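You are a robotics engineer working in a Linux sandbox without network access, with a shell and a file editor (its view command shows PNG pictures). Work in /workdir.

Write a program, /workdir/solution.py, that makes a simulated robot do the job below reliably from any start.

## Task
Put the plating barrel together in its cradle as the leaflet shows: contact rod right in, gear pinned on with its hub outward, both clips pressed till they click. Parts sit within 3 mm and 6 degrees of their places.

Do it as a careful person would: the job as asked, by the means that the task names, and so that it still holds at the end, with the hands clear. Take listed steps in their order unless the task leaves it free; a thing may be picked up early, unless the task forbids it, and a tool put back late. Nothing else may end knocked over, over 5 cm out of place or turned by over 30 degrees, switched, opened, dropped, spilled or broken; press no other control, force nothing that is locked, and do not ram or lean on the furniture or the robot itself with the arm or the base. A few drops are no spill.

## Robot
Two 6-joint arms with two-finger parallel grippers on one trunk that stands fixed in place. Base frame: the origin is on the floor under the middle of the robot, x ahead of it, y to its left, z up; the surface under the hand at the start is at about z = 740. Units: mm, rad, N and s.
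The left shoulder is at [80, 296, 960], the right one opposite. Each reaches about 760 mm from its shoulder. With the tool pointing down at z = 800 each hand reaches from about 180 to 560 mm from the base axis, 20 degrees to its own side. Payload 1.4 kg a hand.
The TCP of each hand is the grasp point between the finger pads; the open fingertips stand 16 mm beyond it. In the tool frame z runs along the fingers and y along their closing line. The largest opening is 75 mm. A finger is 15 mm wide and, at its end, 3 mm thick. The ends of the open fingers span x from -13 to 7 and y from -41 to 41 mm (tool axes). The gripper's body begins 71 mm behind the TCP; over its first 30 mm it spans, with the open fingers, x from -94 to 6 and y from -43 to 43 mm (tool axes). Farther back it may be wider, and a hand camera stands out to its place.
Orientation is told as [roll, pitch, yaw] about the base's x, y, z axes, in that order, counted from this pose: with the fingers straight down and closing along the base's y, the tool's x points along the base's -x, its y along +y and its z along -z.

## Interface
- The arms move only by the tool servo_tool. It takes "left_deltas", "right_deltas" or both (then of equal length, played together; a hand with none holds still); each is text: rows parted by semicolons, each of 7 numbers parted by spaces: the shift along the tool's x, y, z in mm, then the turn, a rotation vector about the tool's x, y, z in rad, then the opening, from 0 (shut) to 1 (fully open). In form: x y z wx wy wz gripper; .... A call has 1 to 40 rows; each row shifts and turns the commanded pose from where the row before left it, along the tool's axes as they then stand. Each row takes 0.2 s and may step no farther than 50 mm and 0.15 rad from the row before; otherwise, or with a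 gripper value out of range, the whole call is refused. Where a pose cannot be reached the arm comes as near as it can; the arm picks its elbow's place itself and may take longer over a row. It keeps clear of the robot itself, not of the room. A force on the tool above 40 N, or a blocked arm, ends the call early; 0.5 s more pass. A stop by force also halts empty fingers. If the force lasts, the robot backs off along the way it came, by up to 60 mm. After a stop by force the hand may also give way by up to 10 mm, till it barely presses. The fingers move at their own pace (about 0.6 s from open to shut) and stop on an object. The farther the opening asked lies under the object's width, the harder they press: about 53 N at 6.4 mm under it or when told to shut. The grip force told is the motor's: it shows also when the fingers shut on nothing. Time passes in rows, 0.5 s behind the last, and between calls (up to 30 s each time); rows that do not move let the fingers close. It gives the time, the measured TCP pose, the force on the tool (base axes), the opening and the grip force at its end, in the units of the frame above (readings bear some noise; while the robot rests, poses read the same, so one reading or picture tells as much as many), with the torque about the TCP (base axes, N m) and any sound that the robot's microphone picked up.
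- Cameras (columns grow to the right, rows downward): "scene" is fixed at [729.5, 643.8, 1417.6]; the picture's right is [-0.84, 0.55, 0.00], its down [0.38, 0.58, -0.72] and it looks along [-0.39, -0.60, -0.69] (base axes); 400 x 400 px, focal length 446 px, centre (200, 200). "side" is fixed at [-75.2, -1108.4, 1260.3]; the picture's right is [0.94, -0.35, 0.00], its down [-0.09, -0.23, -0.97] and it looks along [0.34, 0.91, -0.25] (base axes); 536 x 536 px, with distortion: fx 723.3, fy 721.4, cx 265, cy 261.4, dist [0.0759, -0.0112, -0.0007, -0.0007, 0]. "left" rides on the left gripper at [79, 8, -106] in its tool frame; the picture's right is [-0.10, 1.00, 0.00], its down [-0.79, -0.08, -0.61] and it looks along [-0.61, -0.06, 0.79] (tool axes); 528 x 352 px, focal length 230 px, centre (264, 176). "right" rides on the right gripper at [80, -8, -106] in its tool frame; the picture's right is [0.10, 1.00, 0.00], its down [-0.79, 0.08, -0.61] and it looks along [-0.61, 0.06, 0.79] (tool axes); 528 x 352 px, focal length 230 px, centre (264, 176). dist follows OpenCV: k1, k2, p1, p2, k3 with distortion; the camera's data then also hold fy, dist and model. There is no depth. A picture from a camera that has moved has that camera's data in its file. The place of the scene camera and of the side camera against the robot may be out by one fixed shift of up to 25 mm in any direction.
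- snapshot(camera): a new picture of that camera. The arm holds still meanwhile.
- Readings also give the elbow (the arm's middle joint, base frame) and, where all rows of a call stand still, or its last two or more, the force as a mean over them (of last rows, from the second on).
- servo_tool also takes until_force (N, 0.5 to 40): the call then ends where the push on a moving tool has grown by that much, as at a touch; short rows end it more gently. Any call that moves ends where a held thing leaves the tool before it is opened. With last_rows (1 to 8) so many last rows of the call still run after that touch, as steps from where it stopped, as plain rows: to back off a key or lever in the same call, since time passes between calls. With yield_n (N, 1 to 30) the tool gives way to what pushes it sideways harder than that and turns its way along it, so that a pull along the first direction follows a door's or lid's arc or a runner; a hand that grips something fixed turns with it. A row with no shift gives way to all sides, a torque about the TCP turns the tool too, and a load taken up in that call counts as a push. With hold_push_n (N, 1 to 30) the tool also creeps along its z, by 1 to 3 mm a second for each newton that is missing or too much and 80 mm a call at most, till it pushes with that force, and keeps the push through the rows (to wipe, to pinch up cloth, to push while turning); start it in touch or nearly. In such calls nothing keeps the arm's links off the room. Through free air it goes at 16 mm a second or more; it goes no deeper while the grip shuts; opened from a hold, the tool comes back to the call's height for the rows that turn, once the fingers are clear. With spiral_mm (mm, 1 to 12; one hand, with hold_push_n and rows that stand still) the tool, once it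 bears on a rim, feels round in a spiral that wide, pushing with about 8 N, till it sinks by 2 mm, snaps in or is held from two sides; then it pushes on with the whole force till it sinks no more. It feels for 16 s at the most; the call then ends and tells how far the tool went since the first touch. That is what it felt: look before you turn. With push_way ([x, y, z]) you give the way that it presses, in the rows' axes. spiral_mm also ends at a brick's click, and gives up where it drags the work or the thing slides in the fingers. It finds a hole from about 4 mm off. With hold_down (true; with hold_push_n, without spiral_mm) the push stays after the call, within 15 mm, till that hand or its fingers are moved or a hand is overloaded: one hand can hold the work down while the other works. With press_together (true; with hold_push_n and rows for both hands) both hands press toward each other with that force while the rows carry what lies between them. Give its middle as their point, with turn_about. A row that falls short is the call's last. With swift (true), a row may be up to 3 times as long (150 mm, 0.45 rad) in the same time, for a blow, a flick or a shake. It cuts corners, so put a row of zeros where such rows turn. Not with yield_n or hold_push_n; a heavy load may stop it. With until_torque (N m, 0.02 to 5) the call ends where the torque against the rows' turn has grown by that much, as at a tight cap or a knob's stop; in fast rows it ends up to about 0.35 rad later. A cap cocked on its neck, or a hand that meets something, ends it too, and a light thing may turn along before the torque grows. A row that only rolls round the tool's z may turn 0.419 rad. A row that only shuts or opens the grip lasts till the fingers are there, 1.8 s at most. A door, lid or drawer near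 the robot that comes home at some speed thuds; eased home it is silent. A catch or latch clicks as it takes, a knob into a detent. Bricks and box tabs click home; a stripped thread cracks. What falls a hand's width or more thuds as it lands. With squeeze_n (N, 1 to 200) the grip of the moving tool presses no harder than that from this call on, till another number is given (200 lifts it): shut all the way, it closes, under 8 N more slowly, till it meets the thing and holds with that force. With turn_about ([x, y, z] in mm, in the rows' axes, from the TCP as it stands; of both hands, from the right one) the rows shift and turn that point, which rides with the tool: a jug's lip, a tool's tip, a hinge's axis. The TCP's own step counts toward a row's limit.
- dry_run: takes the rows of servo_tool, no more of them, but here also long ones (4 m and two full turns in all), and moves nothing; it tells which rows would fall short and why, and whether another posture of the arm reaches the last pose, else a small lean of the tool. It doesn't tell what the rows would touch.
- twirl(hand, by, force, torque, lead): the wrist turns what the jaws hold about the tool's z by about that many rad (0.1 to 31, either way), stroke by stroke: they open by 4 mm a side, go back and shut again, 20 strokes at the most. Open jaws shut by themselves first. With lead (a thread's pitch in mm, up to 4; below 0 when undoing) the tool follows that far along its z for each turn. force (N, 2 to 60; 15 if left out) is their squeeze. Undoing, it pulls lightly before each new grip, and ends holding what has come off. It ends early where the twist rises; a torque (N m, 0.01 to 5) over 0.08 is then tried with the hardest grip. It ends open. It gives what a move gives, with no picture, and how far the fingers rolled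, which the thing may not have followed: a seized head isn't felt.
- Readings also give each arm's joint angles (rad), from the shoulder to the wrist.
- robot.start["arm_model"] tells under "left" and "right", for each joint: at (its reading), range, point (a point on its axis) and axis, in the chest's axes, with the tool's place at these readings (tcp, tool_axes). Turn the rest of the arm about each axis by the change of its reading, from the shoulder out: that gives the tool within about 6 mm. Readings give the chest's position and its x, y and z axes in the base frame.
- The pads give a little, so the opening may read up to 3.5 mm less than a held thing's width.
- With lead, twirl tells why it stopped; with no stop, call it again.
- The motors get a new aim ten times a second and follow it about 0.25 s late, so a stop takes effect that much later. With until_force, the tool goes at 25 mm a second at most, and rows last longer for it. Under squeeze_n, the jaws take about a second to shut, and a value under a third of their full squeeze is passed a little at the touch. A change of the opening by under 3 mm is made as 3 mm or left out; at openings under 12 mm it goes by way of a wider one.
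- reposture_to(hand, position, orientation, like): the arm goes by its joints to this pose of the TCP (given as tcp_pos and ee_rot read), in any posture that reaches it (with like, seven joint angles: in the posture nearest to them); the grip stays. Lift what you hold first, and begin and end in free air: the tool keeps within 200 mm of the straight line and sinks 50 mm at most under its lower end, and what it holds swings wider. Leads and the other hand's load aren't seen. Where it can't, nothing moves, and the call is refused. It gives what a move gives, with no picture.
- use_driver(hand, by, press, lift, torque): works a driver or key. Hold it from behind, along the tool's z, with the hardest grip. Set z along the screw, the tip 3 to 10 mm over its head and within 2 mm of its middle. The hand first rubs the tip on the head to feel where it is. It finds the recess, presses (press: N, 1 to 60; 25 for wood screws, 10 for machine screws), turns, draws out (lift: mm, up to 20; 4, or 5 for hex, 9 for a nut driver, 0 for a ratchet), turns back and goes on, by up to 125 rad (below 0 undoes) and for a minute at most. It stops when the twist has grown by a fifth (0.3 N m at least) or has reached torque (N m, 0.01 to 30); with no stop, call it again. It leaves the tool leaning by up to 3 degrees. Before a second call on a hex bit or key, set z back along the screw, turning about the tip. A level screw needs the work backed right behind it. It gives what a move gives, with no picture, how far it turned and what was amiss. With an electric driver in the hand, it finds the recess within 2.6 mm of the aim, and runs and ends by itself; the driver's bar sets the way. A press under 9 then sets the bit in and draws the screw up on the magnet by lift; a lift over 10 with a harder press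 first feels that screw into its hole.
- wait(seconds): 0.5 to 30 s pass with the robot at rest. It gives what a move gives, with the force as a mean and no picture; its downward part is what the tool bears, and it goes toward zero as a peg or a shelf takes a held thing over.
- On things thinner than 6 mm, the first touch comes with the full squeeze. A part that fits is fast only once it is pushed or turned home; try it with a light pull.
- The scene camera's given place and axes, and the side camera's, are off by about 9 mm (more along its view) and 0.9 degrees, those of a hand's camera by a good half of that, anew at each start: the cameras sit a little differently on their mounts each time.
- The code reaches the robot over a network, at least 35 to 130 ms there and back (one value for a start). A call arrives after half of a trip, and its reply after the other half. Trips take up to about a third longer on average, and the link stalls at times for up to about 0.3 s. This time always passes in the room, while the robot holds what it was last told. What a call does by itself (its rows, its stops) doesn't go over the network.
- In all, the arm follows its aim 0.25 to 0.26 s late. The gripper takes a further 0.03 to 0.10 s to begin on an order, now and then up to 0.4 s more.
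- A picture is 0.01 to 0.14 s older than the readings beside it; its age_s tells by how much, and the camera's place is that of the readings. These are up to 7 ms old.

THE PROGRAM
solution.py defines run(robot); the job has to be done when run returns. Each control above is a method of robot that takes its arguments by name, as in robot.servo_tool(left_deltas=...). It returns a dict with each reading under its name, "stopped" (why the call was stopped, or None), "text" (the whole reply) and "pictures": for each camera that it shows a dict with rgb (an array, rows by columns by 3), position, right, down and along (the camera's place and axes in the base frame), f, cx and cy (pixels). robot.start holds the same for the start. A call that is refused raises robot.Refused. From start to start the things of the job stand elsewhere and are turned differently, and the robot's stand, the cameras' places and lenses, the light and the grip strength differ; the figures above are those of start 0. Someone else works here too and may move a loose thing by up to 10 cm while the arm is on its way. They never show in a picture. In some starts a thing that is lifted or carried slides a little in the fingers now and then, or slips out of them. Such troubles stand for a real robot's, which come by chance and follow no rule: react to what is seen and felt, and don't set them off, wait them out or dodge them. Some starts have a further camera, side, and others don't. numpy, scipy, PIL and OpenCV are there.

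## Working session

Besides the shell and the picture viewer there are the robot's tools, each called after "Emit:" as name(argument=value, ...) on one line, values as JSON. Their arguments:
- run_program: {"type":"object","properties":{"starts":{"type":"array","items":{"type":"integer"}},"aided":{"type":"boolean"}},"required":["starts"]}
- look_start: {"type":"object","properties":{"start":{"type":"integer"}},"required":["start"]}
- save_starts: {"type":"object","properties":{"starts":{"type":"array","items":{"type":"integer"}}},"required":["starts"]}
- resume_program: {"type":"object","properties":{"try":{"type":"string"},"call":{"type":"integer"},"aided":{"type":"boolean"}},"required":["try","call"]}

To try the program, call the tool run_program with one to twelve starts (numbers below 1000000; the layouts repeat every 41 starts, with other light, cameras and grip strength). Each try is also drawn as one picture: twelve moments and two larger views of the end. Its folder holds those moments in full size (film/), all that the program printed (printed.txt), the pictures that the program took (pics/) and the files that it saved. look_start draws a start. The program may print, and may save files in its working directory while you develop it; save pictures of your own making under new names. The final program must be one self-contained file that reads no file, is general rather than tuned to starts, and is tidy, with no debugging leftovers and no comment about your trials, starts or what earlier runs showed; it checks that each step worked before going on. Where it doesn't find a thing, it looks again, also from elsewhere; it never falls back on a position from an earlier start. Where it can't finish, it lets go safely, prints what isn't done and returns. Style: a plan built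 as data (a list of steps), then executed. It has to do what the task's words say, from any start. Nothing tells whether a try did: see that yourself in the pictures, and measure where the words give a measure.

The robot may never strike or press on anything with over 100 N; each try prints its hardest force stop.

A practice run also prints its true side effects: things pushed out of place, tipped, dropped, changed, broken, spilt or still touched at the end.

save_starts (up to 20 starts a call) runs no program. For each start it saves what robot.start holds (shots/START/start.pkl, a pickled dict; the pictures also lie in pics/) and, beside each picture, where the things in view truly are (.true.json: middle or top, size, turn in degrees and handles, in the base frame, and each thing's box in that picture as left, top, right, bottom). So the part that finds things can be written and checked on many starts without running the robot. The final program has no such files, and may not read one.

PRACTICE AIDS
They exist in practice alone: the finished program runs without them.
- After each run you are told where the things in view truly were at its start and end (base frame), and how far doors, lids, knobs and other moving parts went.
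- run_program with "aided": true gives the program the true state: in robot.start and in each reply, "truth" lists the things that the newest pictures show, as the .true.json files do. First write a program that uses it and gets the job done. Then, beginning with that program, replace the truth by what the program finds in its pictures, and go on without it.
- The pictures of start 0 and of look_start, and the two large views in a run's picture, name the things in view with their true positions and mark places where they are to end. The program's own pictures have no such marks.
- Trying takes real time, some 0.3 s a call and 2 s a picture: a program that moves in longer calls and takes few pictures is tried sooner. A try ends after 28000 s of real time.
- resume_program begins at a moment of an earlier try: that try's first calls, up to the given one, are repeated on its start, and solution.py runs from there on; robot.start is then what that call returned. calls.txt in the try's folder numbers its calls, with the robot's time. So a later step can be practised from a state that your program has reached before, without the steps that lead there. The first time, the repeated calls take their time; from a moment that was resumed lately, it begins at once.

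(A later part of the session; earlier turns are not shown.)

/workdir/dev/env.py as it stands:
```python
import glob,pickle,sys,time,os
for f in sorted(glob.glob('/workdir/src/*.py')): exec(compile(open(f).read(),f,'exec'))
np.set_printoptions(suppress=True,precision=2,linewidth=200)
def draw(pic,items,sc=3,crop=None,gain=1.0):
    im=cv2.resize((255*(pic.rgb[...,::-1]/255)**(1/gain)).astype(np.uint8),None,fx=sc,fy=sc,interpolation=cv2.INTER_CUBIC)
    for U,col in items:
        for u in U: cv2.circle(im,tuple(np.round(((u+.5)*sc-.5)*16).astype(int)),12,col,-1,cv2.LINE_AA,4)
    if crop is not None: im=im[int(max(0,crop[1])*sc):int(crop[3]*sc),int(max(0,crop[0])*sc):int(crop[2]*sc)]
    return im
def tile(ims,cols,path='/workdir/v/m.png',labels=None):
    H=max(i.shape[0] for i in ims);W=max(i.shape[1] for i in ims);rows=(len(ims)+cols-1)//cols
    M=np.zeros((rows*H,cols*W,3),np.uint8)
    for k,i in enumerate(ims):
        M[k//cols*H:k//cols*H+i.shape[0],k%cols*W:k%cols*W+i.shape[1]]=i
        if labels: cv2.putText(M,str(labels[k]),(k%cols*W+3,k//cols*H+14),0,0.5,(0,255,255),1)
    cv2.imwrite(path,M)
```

```bash
cd /workdir; for f in src/b_vision.py src/c_arms.py src/d_shapes.py; do printf '\n\n' | cat - $f > /tmp/x && cp /tmp/x $f; done; cat src/*.py > solution.py; python -m py_compile solution.py && wc solution.py; sed -n 1,420p solution.py
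```

```text
  2366  15042 122225 solution.py
"""Puts the plating barrel together in its cradle.

The hand cameras find the drum and the parts by fitting their edges, and the sights of the drum calibrate both arms.
PLAN lists the steps. For each, a part is located, taken up, lined up by sight, felt in, pushed home and checked;
a step that doesn't come off is begun again from a fresh look.

Poses are 4 x 4 matrices. Units: mm, rad, N.
"""
import itertools
from contextlib import suppress
from dataclasses import dataclass
from functools import lru_cache

import cv2
import numpy as np
from scipy.optimize import least_squares
from scipy.spatial import ConvexHull
from scipy.spatial.transform import Rotation

HANDS = ("left", "right")
DEG = np.pi / 180
EX, EY, EZ = np.eye(3)


# ---------------------------------------------------------------- geometry

def unit(v):
    v = np.asarray(v, float)
    return v / (np.linalg.norm(v, axis=-1, keepdims=True) + 1e-12)


def shift(x, y=None, z=None):
    p = np.asarray(x, float) if y is None else np.stack(np.broadcast_arrays(x, y, z), -1)
    M = np.tile(np.eye(4), p.shape[:-1] + (1, 1))
    M[..., :3, 3] = p
    return M


def spin(axis, angle):
    """The turn about axis 0, 1 or 2; like most helpers here it also takes whole arrays."""
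    M = np.tile(np.eye(4), np.shape(angle) + (1, 1))
    i, j = (axis + 1) % 3, (axis + 2) % 3
    M[..., i, i] = M[..., j, j] = np.cos(angle)
    M[..., j, i] = np.sin(angle)
    M[..., i, j] = -M[..., j, i]
    return M


def frame(axes, origin):
    M = shift(origin)
    M[..., :3, :3] = Rotation.from_matrix(axes).as_matrix()
    return M


def sightline(ray):
    """A frame at the end of a ray, with its z along it."""
    across = unit(np.cross(EY, ray))
    return frame(np.c_[across, np.cross(unit(ray), across), unit(ray)], ray)


def twist(x):
    x = np.asarray(x, float)
    M = shift(x[..., :3])
    M[..., :3, :3] = Rotation.from_rotvec(x[..., 3:]).as_matrix()
    return M


def untwist(M):
    return np.concatenate([M[..., :3, 3], Rotation.from_matrix(M[..., :3, :3]).as_rotvec()], -1)


def inv(M):
    out = np.zeros_like(M)
    out[..., :3, :3] = np.swapaxes(M[..., :3, :3], -1, -2)
    out[..., :3, 3:] = -out[..., :3, :3] @ M[..., :3, 3:]
    out[..., 3, 3] = 1
    return out


def put(M, points):
    return np.asarray(points, float) @ np.swapaxes(M[..., :3, :3], -1, -2) + (
        M[..., None, :3, 3] if M.ndim > 2 else M[:3, 3])


def gap(A, B):
    """Distance and angle between two poses."""
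    chord = np.linalg.norm(A[..., :3, :3] - B[..., :3, :3], axis=(-1, -2))
    return np.linalg.norm(A[..., :3, 3] - B[..., :3, 3], axis=-1), 2 * np.arcsin(np.minimum(1, chord / np.sqrt(8)))


def between(A, B, steps):
    return A @ twist(np.outer(np.arange(1, steps + 1) / steps, untwist(inv(A) @ B)))


def combos(*values):
    return [np.ravel(g) for g in np.meshgrid(*values, indexing="ij")]


def circle(centre, axis, radius, n):
    axis = unit(axis)
    u = unit(np.cross(axis, EZ if abs(axis[2]) < 0.9 else EX))
    t = np.arange(n) * 2 * np.pi / n
    return centre + radius * (np.outer(np.cos(t), u) + np.outer(np.sin(t), np.cross(axis, u)))


def corners(x, y, z):
    return np.array(list(itertools.product(x, y, z)), float)


def faces(points):
    planes = ConvexHull(points).equations
    return planes[np.unique(np.round(planes, 3), axis=0, return_index=True)[1]]


def bound(points):
    """The middle and the radius of a ball around the points."""
    middle = (points.min(0) + points.max(0)) / 2
    return np.r_[middle, np.linalg.norm(points - middle, axis=1).max()]


def sure(*deviations):
    return np.diag(1 / np.array(deviations, float) ** 2)


def turned(information, M):
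    """What is known of a pose in an outer frame, told in the frame M."""
    R = np.kron(np.eye(2), M[:3, :3])
    R[:3, 3:] = np.cross(M[:3, 3], M[:3, :3].T).T
    return R.T @ information @ R


def chained(*informations):
    """What is known of a pose that suffers from all of these errors."""
    return np.linalg.inv(sum(np.linalg.inv(each + sure(99, 99, 99, 1, 1, 1)) for each in informations))


def doubt(information, point, way):
    """How far a point may be off across a way, given what is known of the frame that both are told in."""
    spread = np.linalg.inv(turned(information, shift(point)))[:3, :3]
    return np.sqrt(np.trace(spread) - way @ spread @ way)


def about(point, M):
    """The move M, carried out about a point."""
    return shift(point) @ M @ shift(-np.asarray(point, float))


def spread_out(points, n):
    """n of the points, far from each other."""
    chosen, far = [], np.linalg.norm(points - points.mean(0), axis=1)
    for _ in range(n):
        chosen.append(points[far.argmax()])
        near = np.linalg.norm(points - chosen[-1], axis=1)
        far = near if len(chosen) == 1 else np.minimum(far, near)
    return np.array(chosen)


HERE = np.eye(4)
DOWN = spin(1, np.pi)
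EXACT = sure(*[0.01] * 3, *[0.0001] * 3)


# ---------------------------------------------------------------- arm kinematics
# A posture: the shoulder's yaw, three pitches (shoulder, elbow, wrist), the wrist's side swing and its roll.

LOW = np.array([-2.55, -1.536, -1.536, -3.107, -1.536, -2.06])
HIGH = np.array([2.55, 2.059, 1.483, -0.035, 1.536, 2.06])
STRETCHED = -0.8    # with the elbow straighter than this the arm trembles, and reads forces that aren't there
LINKS = shift([(0, 0, 0), (20, 0, 0), (0, 0, 264), (245, 0, 60), (0, 0, -74), (0, 0, 0)])
AXES = (2, 1, 1, 1, 0, 2)
STIFFNESS = np.array([400, 350, 350, 24, 24, 24]) * 1000    # N mm a radian
FLANGE = DOWN @ shift(44, 0, 166.3)


def chain(base, posture):
    """The frames of the six joints and of the tool."""
    frames = [base]
    for k in range(6):
        frames.append(frames[-1] @ LINKS[k] @ spin(AXES[k], posture[..., k]))
    return frames[1:] + [frames[-1] @ FLANGE]


def solve(base, tool):
    """The posture for a tool pose, and by how many radians it stays inside the joints' ranges."""
    wrist = inv(base) @ tool @ inv(FLANGE)
    x, y, z = np.moveaxis(wrist[..., :3, 3], -1, 0)
    yaw = np.arctan2(y, x)
    R = spin(2, -yaw) @ wrist
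    pitch = np.arctan2(R[..., 0, 2], R[..., 2, 2])
    swing = -np.arcsin(np.clip(R[..., 1, 2], -1, 1))
    roll = np.arctan2(R[..., 1, 0], R[..., 1, 1])
    out, up = np.hypot(x, y) - 20 + 74 * np.sin(pitch), z + 74 * np.cos(pitch)
    upper, fore = 264, np.hypot(245, 60)
    cosine = (out ** 2 + up ** 2 - upper ** 2 - fore ** 2) / (2 * upper * fore)
    bend = np.arccos(np.clip(cosine, -1, 1))
    shoulder = np.arctan2(out, up) - np.arctan2(fore * np.sin(bend), upper + fore * np.cos(bend))
    elbow = bend - np.arctan2(245, 60)
    posture = np.stack([yaw, shoulder, elbow, pitch - shoulder - elbow, swing, roll], -1)
    room = np.minimum(posture - LOW, HIGH - posture).min(-1)
    return posture, np.minimum(room, 0.6 * (bend - 0.22))


def read_pose(reply, hand):
    return frame(Rotation.from_euler("xyz", reply[hand + "_ee_rot"]).as_matrix(), reply[hand + "_tcp_pos"]) @ DOWN


# ---------------------------------------------------------------- shapes, and fitting them to pictures

class Shape:
    """A thing as convex solids, with points along the edges that a camera can see."""

    def __init__(self, step):
        self.step = step
        self.points, self.tangents, self.weights = np.zeros((0, 3)), np.zeros((0, 3)), np.zeros(0)
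        self.hulls, self.solids, self.rounds, self.bounds = [], [], [], np.zeros((0, 4))

    def add(self, points, tangents, weight):
        self.points = np.vstack([self.points, points])
        self.tangents = np.vstack([self.tangents, unit(tangents)])
        self.weights = np.r_[self.weights, np.full(len(points), weight)]

    def path(self, points, weight=1.0, shut=False):
        points = np.array(points, float)
        for a, b in zip(points, np.roll(points, -1, 0) if shut else points[1:]):
            length = np.linalg.norm(b - a)
            n = max(1, round((length - 2) / self.step))
            along = 0.5 + ((np.arange(n) + 0.5) / n - 0.5) * max(0, 1 - 2 / length)
            self.add(a + np.outer(along, b - a), np.tile(b - a, (n, 1)), weight)

    def ring(self, centre, axis, radius, weight=1.0):
        points = circle(np.array(centre, float), axis, radius, max(8, round(6.3 * radius / self.step)))
        self.add(points, np.cross(axis, points - centre), weight)

    def solid(self, points):
        points = np.array(points, float)
        self.hulls.append(points)
        self.solids.append(faces(points))
        self.bounds = np.vstack([self.bounds, bound(points)])

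    def prism(self, near, far, weight=1.0):
        self.solid(np.vstack([near, far]))
        if weight:
            self.path(near, weight, True)
            self.path(far, weight, True)
            for edge in zip(near, far):
                self.path(edge, weight)

    def box(self, x, y, z, weight=1.0):
        base = [(x[0], y[0]), (x[1], y[0]), (x[1], y[1]), (x[0], y[1])]
        self.prism([(*p, z[0]) for p in base], [(*p, z[1]) for p in base], weight)

    def soft_box(self, x, y, z, radius, weight=1.0):
        """A box with rounded edges, of which only the outline is trusted."""
        inner = corners(*[(low + radius, high - radius) for low, high in (x, y, z)])
        self.solid((inner[:, None] + radius * unit(corners(*[(-1, 0, 1)] * 3))).reshape(-1, 3))
        self.rounds += [(a, b, (radius, radius), weight * 25 / np.linalg.norm(a - b))
                        for a, b in itertools.combinations(inner, 2) if (a != b).sum() == 1]

    def round(self, a, b, radii, rims=(1, 1), weight=1.0):
        a, b = np.array(a, float), np.array(b, float)
        self.solid(np.vstack([circle(a, b - a, radii[0], 16), circle(b, b - a, radii[1], 16)]))
        for centre, radius, rim in zip((a, b), radii, rims):
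            if rim:
                self.ring(centre, b - a, radius, rim)
        if weight:
            self.rounds.append((a, b, radii, weight))

    def edges(self, eye):
        """The sharp edges, and the outlines of the round solids as seen from there."""
        points, tangents, weights = [self.points], [self.tangents], [self.weights]
        for a, b, (ra, rb), weight in self.rounds:
            axis = unit(b - a)
            toward = eye - a - axis * ((eye - a) @ axis)
            lean = min(0.99, (ra + rb) / 2 / (np.linalg.norm(toward) + 1e-9))
            n = max(2, round(np.linalg.norm(b - a) / self.step))
            for sign in (1, -1):
                out = lean * unit(toward) + sign * np.sqrt(1 - lean ** 2) * np.cross(axis, unit(toward))
                side = b + rb * out - a - ra * out
                points.append(a + ra * out + np.outer((np.arange(n) + 0.5) / n, side))
                tangents.append(np.tile(unit(side), (n, 1)))
                weights.append(np.full(n, weight))
        return np.vstack(points), np.vstack(tangents), np.concatenate(weights)

    def hides(self, eye, points, grow=-0.15):
        hidden = np.zeros(len(points), bool)
        if not (len(points) and self.solids):
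            return hidden
        target = bound(points)
        line, middles = target[:3] - eye, self.bounds[:, :3] - eye
        along = np.clip(middles @ line / (line @ line), 0, 1)
        near = np.linalg.norm(middles - np.outer(along, line), axis=1) < self.bounds[:, 3] + target[3] + 2 * abs(grow)
        for planes in itertools.compress(self.solids, near):
            slope = (points - eye) @ planes[:, :3].T
            at = (grow - planes[:, :3] @ eye - planes[:, 3]) / np.where(np.abs(slope) < 1e-9, 1e-9, slope)
            hidden |= np.where(slope < 0, at, 0).max(1) < np.where(slope >= 0, at, 1).min(1).clip(max=1)
        return hidden


class Lens:
    """What a hand camera would see. A view takes a shape into the camera's frame."""

    def __init__(self, data):
        self.focal = data["f"]
        self.centre = np.array([data["cx"], data["cy"]]) - 0.5
        self.size = np.array(data["rgb"].shape[1::-1])

    def project(self, points):
        return points[..., :2] / np.maximum(points[..., 2:], 1) * self.focal + self.centre

    def rays(self, pixels):
        return np.c_[(pixels - self.centre) / self.focal, np.ones(len(pixels))]

    def open_to(self, points, covers):
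        """Which points lie in the picture, clear of the covers: (shape, view, growth) each."""
        pixels = self.project(points)
        seen = (points[:, 2] > 15) & (pixels > 2).all(1) & (pixels < self.size - 3).all(1)
        for shape, view, grow in covers:
            back = inv(view)
            seen[seen] = ~shape.hides(back[:3, 3], put(back, points[seen]), grow)
        return seen

    def outline(self, shape, view, covers=()):
        """The edge points in sight, with their pixels, their normals in the picture and their weights."""
        points, tangents, weights = shape.edges(inv(view)[:3, 3])
        seen = self.open_to(put(view, points), [(shape, view, -0.15), *covers])
        points, pixels = points[seen], self.project(put(view, points[seen]))
        run = self.project(put(view, points + tangents[seen])) - pixels
        spacing = np.minimum(1, np.linalg.norm(run, axis=1) * shape.step / 3)
        return points, pixels, unit(run[:, ::-1] * [-1, 1]), weights[seen] * spacing

    def slopes(self, view, points, normals):
        """How far edge points move along their normals as the shape shifts and turns in its own frame."""
        at = put(view, points)
        push = (self.focal / at[:, 2:] * np.c_[normals, -(normals * at[:, :2]).sum(1) / at[:, 2]]) @ view[:3, :3]
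        return np.c_[push, np.cross(points, push)]


TINTS = {"red": lambda warm, sun: (warm > 0.3) & (warm > 1.6 * sun + 0.45),
         "yellow": lambda warm, sun: (sun > 0.3) & (sun > 1.3 * warm + 0.15),
         "green": lambda warm, sun: (warm < -0.18) & (sun > -0.07),
         "blue": lambda warm, sun: (warm < -0.1) & (sun < -0.1) & (warm + sun < -0.33),
         "grey": lambda warm, sun: (warm < 0.08) & (sun < 0.02),
         "cream": lambda warm, sun: (np.abs(warm) < 0.075) & (np.abs(sun - 0.02) < 0.09) & (sun > warm - 0.065)}


class Picture(Lens):
    """A picture and the maps made from it, of which only the latest are kept."""

    GAMMA = 2.4

    def __init__(self, data):
        super().__init__(data)
        self.rgb = data["rgb"]

    def smoothed(self, blur):
        return cv2.GaussianBlur(self.rgb.astype(np.float32), (0, 0), blur)

    @property
    @lru_cache(10)
    def linear(self):
        return cv2.GaussianBlur((self.rgb.astype(np.float32) / 255 + 0.05) ** self.GAMMA, (0, 0), 0.6)

    @property
    @lru_cache(2)
    def chroma(self):
        red, green, blue = np.log(self.smoothed(0.7) + 8).transpose(2, 0, 1)
        return np.dstack([red - green, green - blue])

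    @lru_cache(8)
    def tinted(self, tint, cast):
        """Where the picture has this tint; cast is the chroma that this camera gives the drum's cream."""
        return TINTS[tint](*(self.chroma - cast).transpose(2, 0, 1))

    def at(self, image, pixels):
        column, row = np.moveaxis(np.clip(np.round(pixels).astype(int), 0, self.size - 1), -1, 0)
        return image[row, column]

    @lru_cache(4)
    def edge_maps(self, spread):
        """For eight directions: how much of such an edge lies near each pixel."""
        smooth = self.smoothed(0.85)
        gain = 0.25 / np.sqrt(20 + smooth.mean(2, keepdims=True))
        gx, gy = cv2.Sobel(smooth, -1, 1, 0) * gain, cv2.Sobel(smooth, -1, 0, 1) * gain
        xx, xy, yy = (gx * gx).sum(2), (gx * gy).sum(2), (gy * gy).sum(2)
        disc = cv2.getStructuringElement(cv2.MORPH_ELLIPSE, (2 * int(spread) + 1,) * 2)
        maps = []
        for angle in np.arange(8) * np.pi / 8:
            c, s = float(np.cos(angle)), float(np.sin(angle))
            power = c * c * xx + 2 * c * s * xy + s * s * yy
            edge = (power / (xx + yy + 1e-6)) ** 6 * power / (power + 3)
            maps.append((255 * cv2.GaussianBlur(cv2.dilate(edge, disc), (0, 0), 0.6 * spread)).round().astype(np.uint8))
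        return np.array(maps)

    def agreement(self, pixels, normals, weights, spread):
        """How well each of many placings of an outline lies on the picture's edges."""
        direction = np.round(np.arctan2(normals[:, 1], normals[:, 0]) * 8 / np.pi).astype(int) % 8
        at = np.round(pixels).astype(int)
        inside = ((at >= 0) & (at < self.size)).all(-1)
        found = self.edge_maps(spread)[direction, at[..., 1] * inside, at[..., 0] * inside]
        return np.where(inside, found, 25).astype(np.float32) @ weights / (255 * weights.sum())

    def crossings(self, pixels, normals, reach):
        """The steps in colour along each normal: where they lie and how clear they are."""
        along = np.arange(-reach - 1, reach + 1.01, 0.5)
        lines = pixels[:, None] + along[:, None] * normals[:, None]
        beside = (normals[:, ::-1] * [1, -1])[:, None]
        light = sum(cv2.remap(self.linear, (lines + k * beside).astype(np.float32), None, cv2.INTER_LINEAR,
                              borderMode=cv2.BORDER_REPLICATE) for k in (-1, 0, 1)) / 3
        step = np.linalg.norm(light[:, 2:] - light[:, :-2], axis=2)
        a, b, c = step[:, :-2], step[:, 1:-1], step[:, 2:]
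        peak = (b > a) & (b >= c)
        shown = 255 * light ** (1 / self.GAMMA)
        height = peak * 0.6 * np.linalg.norm(shown[:, 4:] - shown[:, :-4], axis=2) / np.sqrt(8 + shown[:, 2:-2].mean(2))
        clear = height ** 2 / (height ** 2 + 1) * np.minimum(1, height / (0.5 * height.max(1, keepdims=True) + 1e-9))
        return along[2:-2] + 0.25 * peak * (a - c) / np.minimum(a - 2 * b + c, -1e-9), clear

    def search(self, shape, view, moves, covers=(), spread=1.5, keep=3):
        """The views that suit best among those made by these moves in the camera's frame."""
        points, _, normals, weights = self.outline(shape, view, covers)
        if len(points) < 6:
```

```bash
cd /workdir; rm -rf dev/src_031; cp -r src dev/src_031; cp solution.py dev/solution_031.py; grep -n "truth\|open(\|pickle\|np.save\|imwrite" solution.py | head
```

```text
(no output)
```

Emit:
run_program(starts=[40,42,43,46,47,48,49,55,60,63,67,76])

```text
start 40: the program ran to its end; ended at 1051 s after 501 calls; force stops 0; side effects: none; picture: runs/031_start40/film.png
truly, at the start (base frame, mm): baffle plate middle [375.0, 230.0, 785.0], turned -90.0 degrees; contact rod middle [595.0, 274.0, 755.0], turned 90.0 degrees; drive gear middle [428.0, -114.0, 749.0], turned -141.0 degrees; lock pin middle [621.0, 47.0, 746.0], turned 36.0 degrees; barrel door middle [390.0, 41.0, 753.0], turned -76.0 degrees; door clip middle [565.0, -90.0, 755.0], turned -37.0 degrees; door clip middle [567.0, -175.0, 755.0], turned -15.0 degrees; barrel drum middle [495.0, 87.0, 814.0], turned -90.0 degrees
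truly, at the end (base frame, mm): baffle plate middle [496.0, 102.0, 812.0], turned 96.0 degrees; contact rod middle [495.0, 145.0, 808.0], turned -7.0 degrees; drive gear middle [496.0, 7.0, 808.0], turned -72.0 degrees; lock pin middle [496.0, -10.0, 813.0], turned 81.0 degrees; barrel door middle [496.0, 102.0, 867.0], turned -90.0 degrees; door clip middle [496.0, 56.0, 867.0], turned 90.0 degrees; door clip middle [496.0, 146.0, 867.0], turned -90.0 degrees
The barrel is put together.

start 42: the program ran to its end; ended at 1040 s after 477 calls; force stops 0; side effects: none; picture: runs/031_start42/film.png
truly, at the start (base frame, mm): baffle plate middle [375.0, 230.0, 785.0], turned -90.0 degrees; contact rod middle [595.0, 274.0, 755.0], turned 90.0 degrees; drive gear middle [367.0, -92.0, 749.0], turned 155.0 degrees; lock pin middle [577.0, -33.0, 746.0], turned -29.0 degrees; barrel door middle [355.0, 56.0, 753.0], turned 89.0 degrees; door clip middle [470.0, -70.0, 755.0], turned 131.0 degrees; door clip middle [547.0, -211.0, 755.0], turned -159.0 degrees; barrel drum middle [495.0, 87.0, 814.0], turned -90.0 degrees
truly, at the end (base frame, mm): baffle plate middle [496.0, 100.0, 812.0], turned -97.0 degrees; contact rod middle [496.0, 143.0, 808.0], turned -1.0 degrees; drive gear middle [496.0, 5.0, 808.0], turned -1.0 degrees; lock pin middle [495.0, -13.0, 813.0], turned -179.0 degrees; barrel door middle [496.0, 100.0, 867.0], turned 90.0 degrees; door clip middle [496.0, 54.0, 867.0], turned 90.0 degrees; door clip middle [496.0, 144.0, 867.0], turned 90.0 degrees
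door onto the collar: the door cannot be put in as it sits in the fingers
The barrel is put together.

start 43: the program ran to its end; ended at 882 s after 409 calls; force stops 0; side effects: none; picture: runs/031_start43/film.png
truly, at the start (base frame, mm): baffle plate middle [325.0, 130.0, 785.0], turned -90.0 degrees; contact rod middle [545.0, 174.0, 755.0], turned 90.0 degrees; drive gear middle [295.0, -168.0, 749.0], turned 33.0 degrees; lock pin middle [381.0, -192.0, 746.0], turned 85.0 degrees; barrel door middle [294.0, -33.0, 753.0], turned 99.0 degrees; door clip middle [447.0, -178.0, 755.0], turned -149.0 degrees; door clip middle [450.0, -304.0, 755.0], turned -67.0 degrees; barrel drum middle [445.0, -13.0, 814.0], turned -90.0 degrees
truly, at the end (base frame, mm): baffle plate middle [446.0, -1.0, 812.0], turned -94.0 degrees; contact rod middle [446.0, 44.0, 808.0], turned -6.0 degrees; drive gear middle [446.0, -95.0, 808.0], turned -180.0 degrees; lock pin middle [446.0, -112.0, 813.0], turned 132.0 degrees; barrel door middle [446.0, -1.0, 867.0], turned 90.0 degrees; door clip middle [446.0, 45.0, 867.0], turned -90.0 degrees; door clip middle [446.0, -45.0, 867.0], turned 90.0 degrees
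pin through the shaft: the pin is not where it was
The barrel is put together.

start 46: the program ran to its end; ended at 834 s after 405 calls; force stops 0; side effects: none; picture: runs/031_start46/film.png
truly, at the start (base frame, mm): baffle plate middle [275.0, 180.0, 785.0], turned -90.0 degrees; contact rod middle [495.0, 224.0, 755.0], turned 90.0 degrees; drive gear middle [292.0, -202.0, 749.0], turned -4.0 degrees; lock pin middle [587.0, -191.0, 746.0], turned -155.0 degrees; barrel door middle [504.0, -5.0, 753.0], turned -102.0 degrees; door clip middle [376.0, -138.0, 755.0], turned 28.0 degrees; door clip middle [443.0, -141.0, 755.0], turned 161.0 degrees; barrel drum middle [395.0, 37.0, 814.0], turned -90.0 degrees; barrel leaflet middle [671.0, 86.0, 873.0], turned -92.0 degrees
truly, at the end (base frame, mm): baffle plate middle [395.0, 51.0, 812.0], turned -95.0 degrees; contact rod middle [395.0, 95.0, 808.0], turned -174.0 degrees; drive gear middle [394.0, -43.0, 808.0], turned 0.0 degrees; lock pin middle [395.0, -60.0, 813.0], turned -153.0 degrees; barrel door middle [395.0, 52.0, 867.0], turned -91.0 degrees; door clip middle [395.0, 6.0, 867.0], turned 90.0 degrees; door clip middle [395.0, 96.0, 867.0], turned -91.0 degrees
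The barrel is put together.

start 47: the program ran to its end; ended at 863 s after 410 calls; force stops 0; side effects: none; picture: runs/031_start47/film.png
truly, at the start (base frame, mm): baffle plate middle [275.0, 230.0, 785.0], turned -90.0 degrees; contact rod middle [495.0, 274.0, 755.0], turned 90.0 degrees; drive gear middle [239.0, -96.0, 749.0], turned -86.0 degrees; lock pin middle [500.0, 77.0, 746.0], turned 26.0 degrees; barrel door middle [258.0, 83.0, 753.0], turned 110.0 degrees; door clip middle [360.0, -70.0, 755.0], turned -22.0 degrees; door clip middle [297.0, -92.0, 755.0], turned -178.0 degrees; barrel drum middle [395.0, 87.0, 814.0], turned -90.0 degrees; barrel leaflet middle [671.0, 24.0, 873.0], turned -88.0 degrees
truly, at the end (base frame, mm): baffle plate middle [395.0, 99.0, 812.0], turned -94.0 degrees; contact rod middle [395.0, 144.0, 808.0], turned -178.0 degrees; drive gear middle [395.0, 3.0, 808.0], turned 115.0 degrees; lock pin middle [395.0, -12.0, 813.0], turned 108.0 degrees; barrel door middle [395.0, 99.0, 867.0], turned 90.0 degrees; door clip middle [395.0, 54.0, 867.0], turned -90.0 degrees; door clip middle [395.0, 144.0, 867.0], turned 90.0 degrees
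The barrel is put together.

start 48: the program ran to its end; ended at 804 s after 422 calls; force stops 0; side effects: none; picture: runs/031_start48/film.png
truly, at the start (base frame, mm): baffle plate middle [325.0, 130.0, 785.0], turned -90.0 degrees; contact rod middle [545.0, 174.0, 755.0], turned 90.0 degrees; drive gear middle [340.0, -214.0, 749.0], turned -165.0 degrees; lock pin middle [526.0, -154.0, 746.0], turned -10.0 degrees; barrel door middle [322.0, -34.0, 753.0], turned -74.0 degrees; door clip middle [445.0, -187.0, 755.0], turned -93.0 degrees; door clip middle [354.0, -301.0, 755.0], turned 2.0 degrees; barrel drum middle [445.0, -13.0, 814.0], turned -90.0 degrees
truly, at the end (base frame, mm): baffle plate middle [445.0, -1.0, 812.0], turned 155.0 degrees; contact rod middle [446.0, 44.0, 808.0], turned -7.0 degrees; drive gear middle [444.0, -96.0, 808.0], turned -179.0 degrees; lock pin middle [445.0, -112.0, 813.0], turned -169.0 degrees; barrel door middle [446.0, 0.0, 867.0], turned -90.0 degrees; door clip middle [445.0, -45.0, 867.0], turned -91.0 degrees; door clip middle [446.0, 45.0, 867.0], turned 89.0 degrees
The barrel is put together.

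start 49: the program ran to its end; ended at 984 s after 504 calls; force stops 0; side effects: none; picture: runs/031_start49/film.png
truly, at the start (base frame, mm): baffle plate middle [325.0, 180.0, 785.0], turned -90.0 degrees; contact rod middle [545.0, 223.0, 755.0], turned 90.0 degrees; drive gear middle [333.0, -32.0, 749.0], turned -11.0 degrees; lock pin middle [520.0, -61.0, 746.0], turned -168.0 degrees; barrel door middle [441.0, 247.0, 753.0], turned -52.0 degrees; door clip middle [291.0, -123.0, 755.0], turned 12.0 degrees; door clip middle [426.0, -236.0, 755.0], turned -84.0 degrees; barrel drum middle [445.0, 37.0, 814.0], turned -90.0 degrees
truly, at the end (base frame, mm): baffle plate middle [445.0, 50.0, 812.0], turned -95.0 degrees; contact rod middle [445.0, 94.0, 808.0], turned -173.0 degrees; drive gear middle [445.0, -45.0, 808.0], turned -180.0 degrees; lock pin middle [446.0, -61.0, 813.0], turned -151.0 degrees; barrel door middle [445.0, 50.0, 867.0], turned -90.0 degrees; door clip middle [445.0, 5.0, 867.0], turned 91.0 degrees; door clip middle [445.0, 95.0, 867.0], turned -91.0 degrees
The barrel is put together.

start 55: the program ran to its end; ended at 1008 s after 528 calls; force stops 0; side effects: none; picture: runs/031_start55/film.png
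truly, at the start (base frame, mm): baffle plate middle [375.0, 80.0, 785.0], turned -90.0 degrees; contact rod middle [595.0, 124.0, 755.0], turned 90.0 degrees; drive gear middle [445.0, -182.0, 749.0], turned 95.0 degrees; lock pin middle [598.0, -129.0, 746.0], turned 179.0 degrees; barrel door middle [506.0, 151.0, 753.0], turned 75.0 degrees; door clip middle [388.0, -262.0, 755.0], turned -70.0 degrees; door clip middle [457.0, -319.0, 755.0], turned -56.0 degrees; barrel drum middle [495.0, -63.0, 814.0], turned -90.0 degrees
truly, at the end (base frame, mm): baffle plate middle [495.0, -49.0, 812.0], turned -93.0 degrees; contact rod middle [493.0, -5.0, 808.0], turned -180.0 degrees; drive gear middle [495.0, -143.0, 808.0], turned 0.0 degrees; lock pin middle [496.0, -160.0, 813.0], turned -101.0 degrees; barrel door middle [495.0, -48.0, 867.0], turned 90.0 degrees; door clip middle [494.0, -4.0, 867.0], turned 90.0 degrees; door clip middle [495.0, -94.0, 867.0], turned 90.0 degrees
The barrel is put together.

start 60: the program ran to its end; ended at 1030 s after 557 calls; force stops 0; side effects: none; picture: runs/031_start60/film.png
truly, at the start (base frame, mm): baffle plate middle [375.0, 130.0, 785.0], turned -90.0 degrees; contact rod middle [595.0, 174.0, 755.0], turned 90.0 degrees; drive gear middle [364.0, -42.0, 749.0], turned 96.0 degrees; lock pin middle [544.0, -177.0, 746.0], turned -167.0 degrees; barrel door middle [611.0, -57.0, 753.0], turned 77.0 degrees; door clip middle [416.0, -168.0, 755.0], turned 72.0 degrees; door clip middle [359.0, -226.0, 755.0], turned -174.0 degrees; barrel drum middle [495.0, -13.0, 814.0], turned -90.0 degrees
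truly, at the end (base frame, mm): contact rod middle [496.0, 45.0, 808.0], turned -6.0 degrees; drive gear middle [496.0, -93.0, 808.0], turned 0.0 degrees; lock pin middle [496.0, -110.0, 813.0], turned -174.0 degrees; barrel door middle [496.0, 2.0, 867.0], turned 90.0 degrees; door clip middle [496.0, -44.0, 867.0], turned 90.0 degrees; door clip middle [496.0, 46.0, 867.0], turned -90.0 degrees
The barrel is put together.

start 63: the program ran to its end; ended at 856 s after 422 calls; force stops 0; side effects: none; picture: runs/031_start63/film.png
truly, at the start (base frame, mm): baffle plate middle [325.0, 280.0, 785.0], turned -90.0 degrees; contact rod middle [545.0, 324.0, 755.0], turned 90.0 degrees; drive gear middle [347.0, -99.0, 749.0], turned 67.0 degrees; lock pin middle [547.0, 64.0, 746.0], turned -126.0 degrees; barrel door middle [330.0, 154.0, 753.0], turned -111.0 degrees; door clip middle [408.0, -17.0, 755.0], turned 48.0 degrees; door clip middle [481.0, -40.0, 755.0], turned -86.0 degrees; barrel drum middle [445.0, 137.0, 814.0], turned -90.0 degrees; barrel leaflet middle [706.0, 125.0, 873.0], turned -91.0 degrees
truly, at the end (base frame, mm): baffle plate middle [444.0, 149.0, 812.0], turned 111.0 degrees; contact rod middle [444.0, 193.0, 808.0], turned -173.0 degrees; drive gear middle [444.0, 53.0, 808.0], turned 0.0 degrees; lock pin middle [444.0, 38.0, 813.0], turned 131.0 degrees; barrel door middle [444.0, 149.0, 867.0], turned -90.0 degrees; door clip middle [444.0, 194.0, 867.0], turned -90.0 degrees; door clip middle [444.0, 104.0, 867.0], turned -90.0 degrees
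The barrel is put together.

start 67: the program ran to its end; ended at 1366 s after 562 calls; force stops 0; side effects: none; picture: runs/031_start67/film.png
truly, at the start (base frame, mm): baffle plate middle [375.0, 180.0, 785.0], turned -90.0 degrees; contact rod middle [595.0, 224.0, 755.0], turned 90.0 degrees; drive gear middle [391.0, -86.0, 749.0], turned -134.0 degrees; lock pin middle [586.0, -62.0, 746.0], turned 135.0 degrees; barrel door middle [421.0, 259.0, 753.0], turned 179.0 degrees; door clip middle [526.0, -167.0, 755.0], turned -36.0 degrees; door clip middle [422.0, -248.0, 755.0], turned -177.0 degrees; barrel drum middle [495.0, 37.0, 814.0], turned -90.0 degrees
truly, at the end (base frame, mm): baffle plate middle [494.0, 50.0, 812.0], turned -93.0 degrees; contact rod middle [494.0, 94.0, 808.0], turned -2.0 degrees; drive gear middle [494.0, -45.0, 808.0], turned 180.0 degrees; lock pin middle [494.0, -62.0, 813.0], turned -44.0 degrees; barrel door middle [494.0, 50.0, 867.0], turned 90.0 degrees; door clip middle [494.0, 5.0, 867.0], turned -89.0 degrees; door clip middle [494.0, 95.0, 867.0], turned -90.0 degrees
pin through the shaft: the pin is not where it was
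door onto the collar: the door is not in its place
The barrel is put together.

start 76: the program ran to its end; ended at 795 s after 404 calls; force stops 0; side effects: none; picture: runs/031_start76/film.png
truly, at the start (base frame, mm): baffle plate middle [325.0, 130.0, 785.0], turned -90.0 degrees; contact rod middle [545.0, 174.0, 755.0], turned 90.0 degrees; drive gear middle [307.0, -205.0, 749.0], turned 152.0 degrees; lock pin middle [543.0, -46.0, 746.0], turned 122.0 degrees; barrel door middle [293.0, 27.0, 753.0], turned -85.0 degrees; door clip middle [405.0, -195.0, 755.0], turned -139.0 degrees; door clip middle [486.0, -255.0, 755.0], turned -94.0 degrees; barrel drum middle [445.0, -13.0, 814.0], turned -90.0 degrees
truly, at the end (base frame, mm): baffle plate middle [446.0, 0.0, 812.0], turned -94.0 degrees; contact rod middle [447.0, 45.0, 808.0], turned -5.0 degrees; drive gear middle [446.0, -93.0, 808.0], turned 0.0 degrees; lock pin middle [445.0, -110.0, 813.0], turned -176.0 degrees; barrel door middle [446.0, 0.0, 867.0], turned -90.0 degrees; door clip middle [446.0, 46.0, 867.0], turned -90.0 degrees; door clip middle [446.0, -44.0, 867.0], turned -90.0 degrees
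The barrel is put together.
```

```bash
cd /workdir; ls runs/031_start60 runs/031_start60/film; cat runs/031_start60/printed.txt; ls runs/031_start60/pics | wc -l; ls start0 start0/pics
```

```text
runs/031_start60:
calls.txt
film
film.png
pics
printed.txt
solution.py

runs/031_start60/film:
00_0s.png
01_54s.png
02_91s.png
03_134s.png
04_173s.png
05_256s.png
06_322s.png
07_450s.png
08_556s.png
09_770s.png
10_899s.png
11_1030s.png
The barrel is put together.
160
start0:
pics

start0/pics:
000_left.json
000_left.png
000_right.json
000_right.png
000_scene.json
000_scene.png
000_side.json
000_side.png
```

View /workdir/runs/031_start60/film.png

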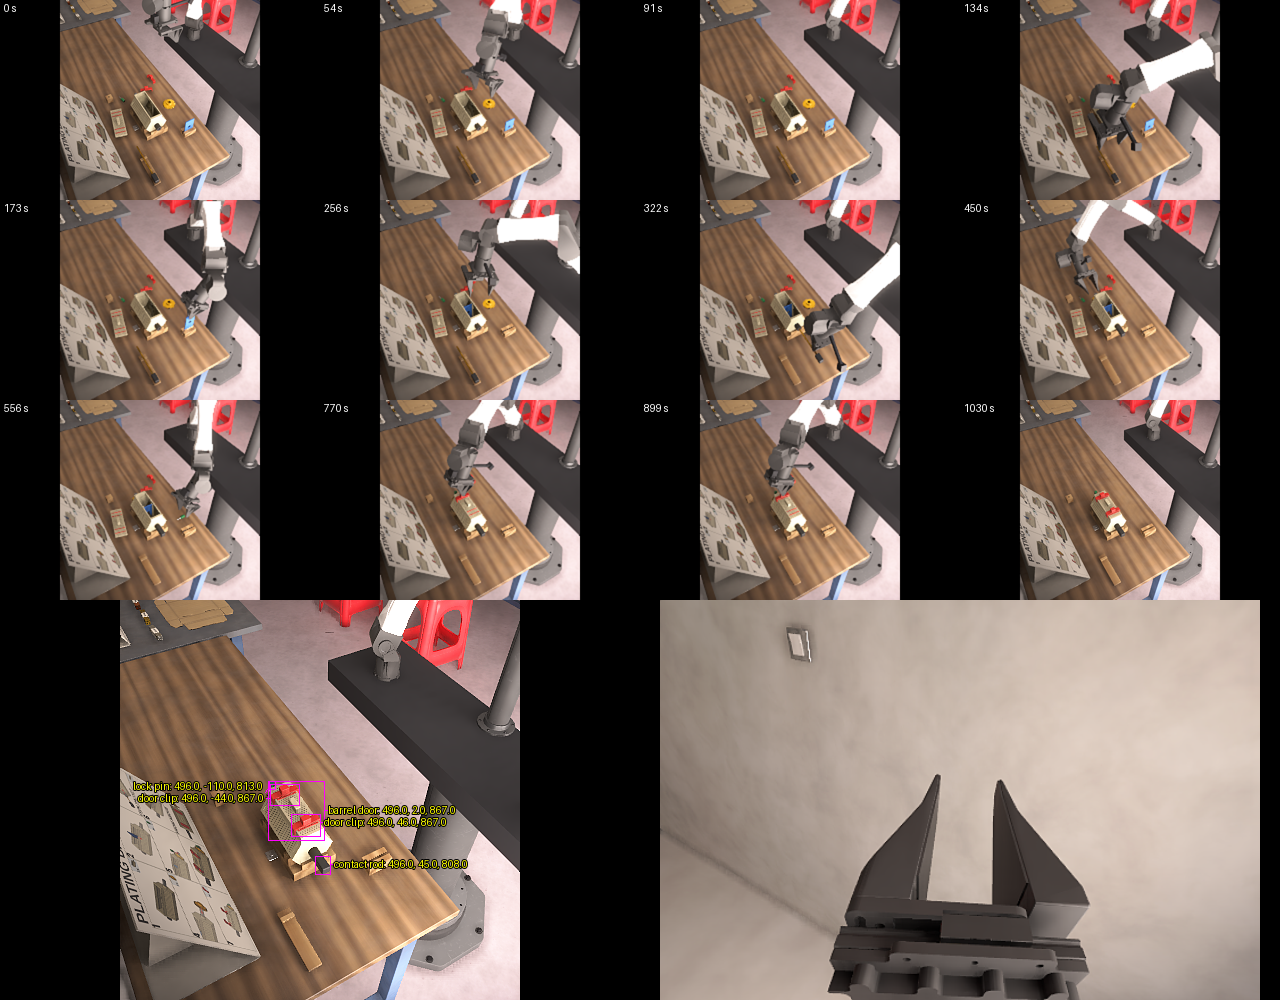

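View /workdir/runs/031_start40/film.png

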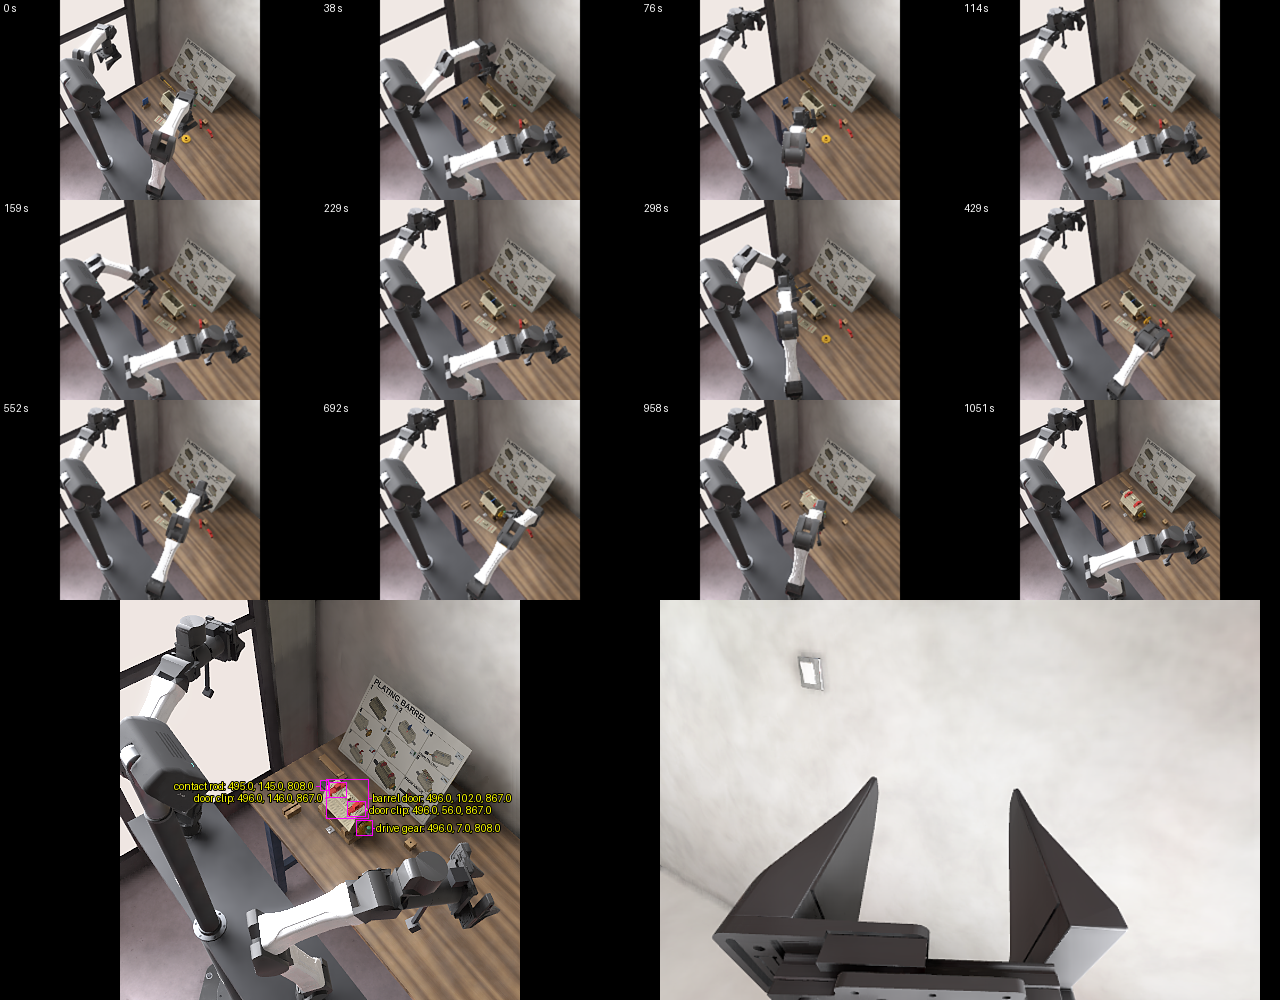

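```bash
cd /workdir; head -5 runs/031_start48/calls.txt | cut -c1-300; grep -c . runs/031_start48/calls.txt; grep -i "snap\|click\|thud\|heard" runs/031_start48/calls.txt | cut -c1-250 | head; ls runs/031_start48/pics | head -8; ls runs/031_start48/pics | tail -8; cat dev/ov.py | head -40
```

```text
1 4.6 s servo_tool
2 9.6 s servo_tool
3 9.7 s snapshot
4 16.3 s servo_tool
5 16.4 s snapshot
422
3 9.7 s snapshot
5 16.4 s snapshot
7 21.7 s snapshot
9 25.3 s snapshot
11 28.6 s snapshot
14 39.5 s snapshot
16 44.0 s snapshot
19 55.7 s snapshot
21 60.2 s snapshot
23 64.8 s snapshot
000_left.json
000_left.png
000_right.json
000_right.png
000_scene.json
000_scene.png
000_side.json
000_side.png
426_right.json
426_right.png
439_right.json
439_right.png
443_right.json
443_right.png
454_right.json
454_right.png
# usage: ov.py rundir  idx [idx...]   (log indexes of pictures, or tag:NAME[:from[:count]])
import sys;exec(open('/workdir/dev/env.py').read())
def load(d):
    d=d if '/' in d else '/workdir/runs/'+d
    return pickle.load(open(d+'/log.pkl','rb'))
COL=dict(locate=(0,255,0),pregrasp=(0,255,0),held=(0,255,0),drum=(255,0,255),door=(255,255,0),watch=(0,255,0),inspect=(0,255,0))
if __name__=='__main__':
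    L=load(sys.argv[1]);snaps={n['pic']:n for n in L['notes'] if n.get('tag')=='snap'};ids=[];sc=None;size=None;raw=False;cols=None
    for a in sys.argv[2:]:
        if a.startswith('tag:'):
            p=a.split(':');x=sorted({n['pic'] for n in L['notes'] if n.get('tag')==p[1]});f=int(p[2]) if len(p)>2 else 0;ids+=[i for i in x if i>=f][:int(p[3]) if len(p)>3 else 99]
        elif a.startswith('w'): size=int(a[1:])
        elif a.startswith('c'): cols=int(a[1:])
        elif a=='raw': raw=True
        else: ids.append(max(i for i in snaps if i<=int(a)))
    ims=[];lab=[];cols=cols or (2 if len(ids)<=4 else 3)
    for i in ids:
        pic=Picture(L['log'][i][2]['pictures'][snaps[i]['hand']]);N=[n for n in L['notes'] if n.get('pic')==i and 'px' in n]
        items=[] if raw else [(n['px'],COL.get(n['tag'],(0,255,0))) for n in N];crop=None;W=528
        if size and N:
            main=[n for n in N if n['tag']!='drum'] or N;c=(main[-1]['px'].min(0)+main[-1]['px'].max(0))/2 if len(main[-1]['px']) else np.array([264,176]);W=size
            x0=int(np.clip(c[0]-size/2,0,528-size));h=min(352,int(size*.8));y0=int(np.clip(c[1]-h/2,0,352-h));crop=(x0,y0,x0+size,y0+h)
        ims.append(draw(pic,items,1500/cols/W,crop,1.3));lab.append('%d %s '%(i,snaps[i]['hand'])+' '.join('%s %.2f'%(n['tag'],n['q']) for n in N))
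    tile(ims,cols,labels=lab)
```

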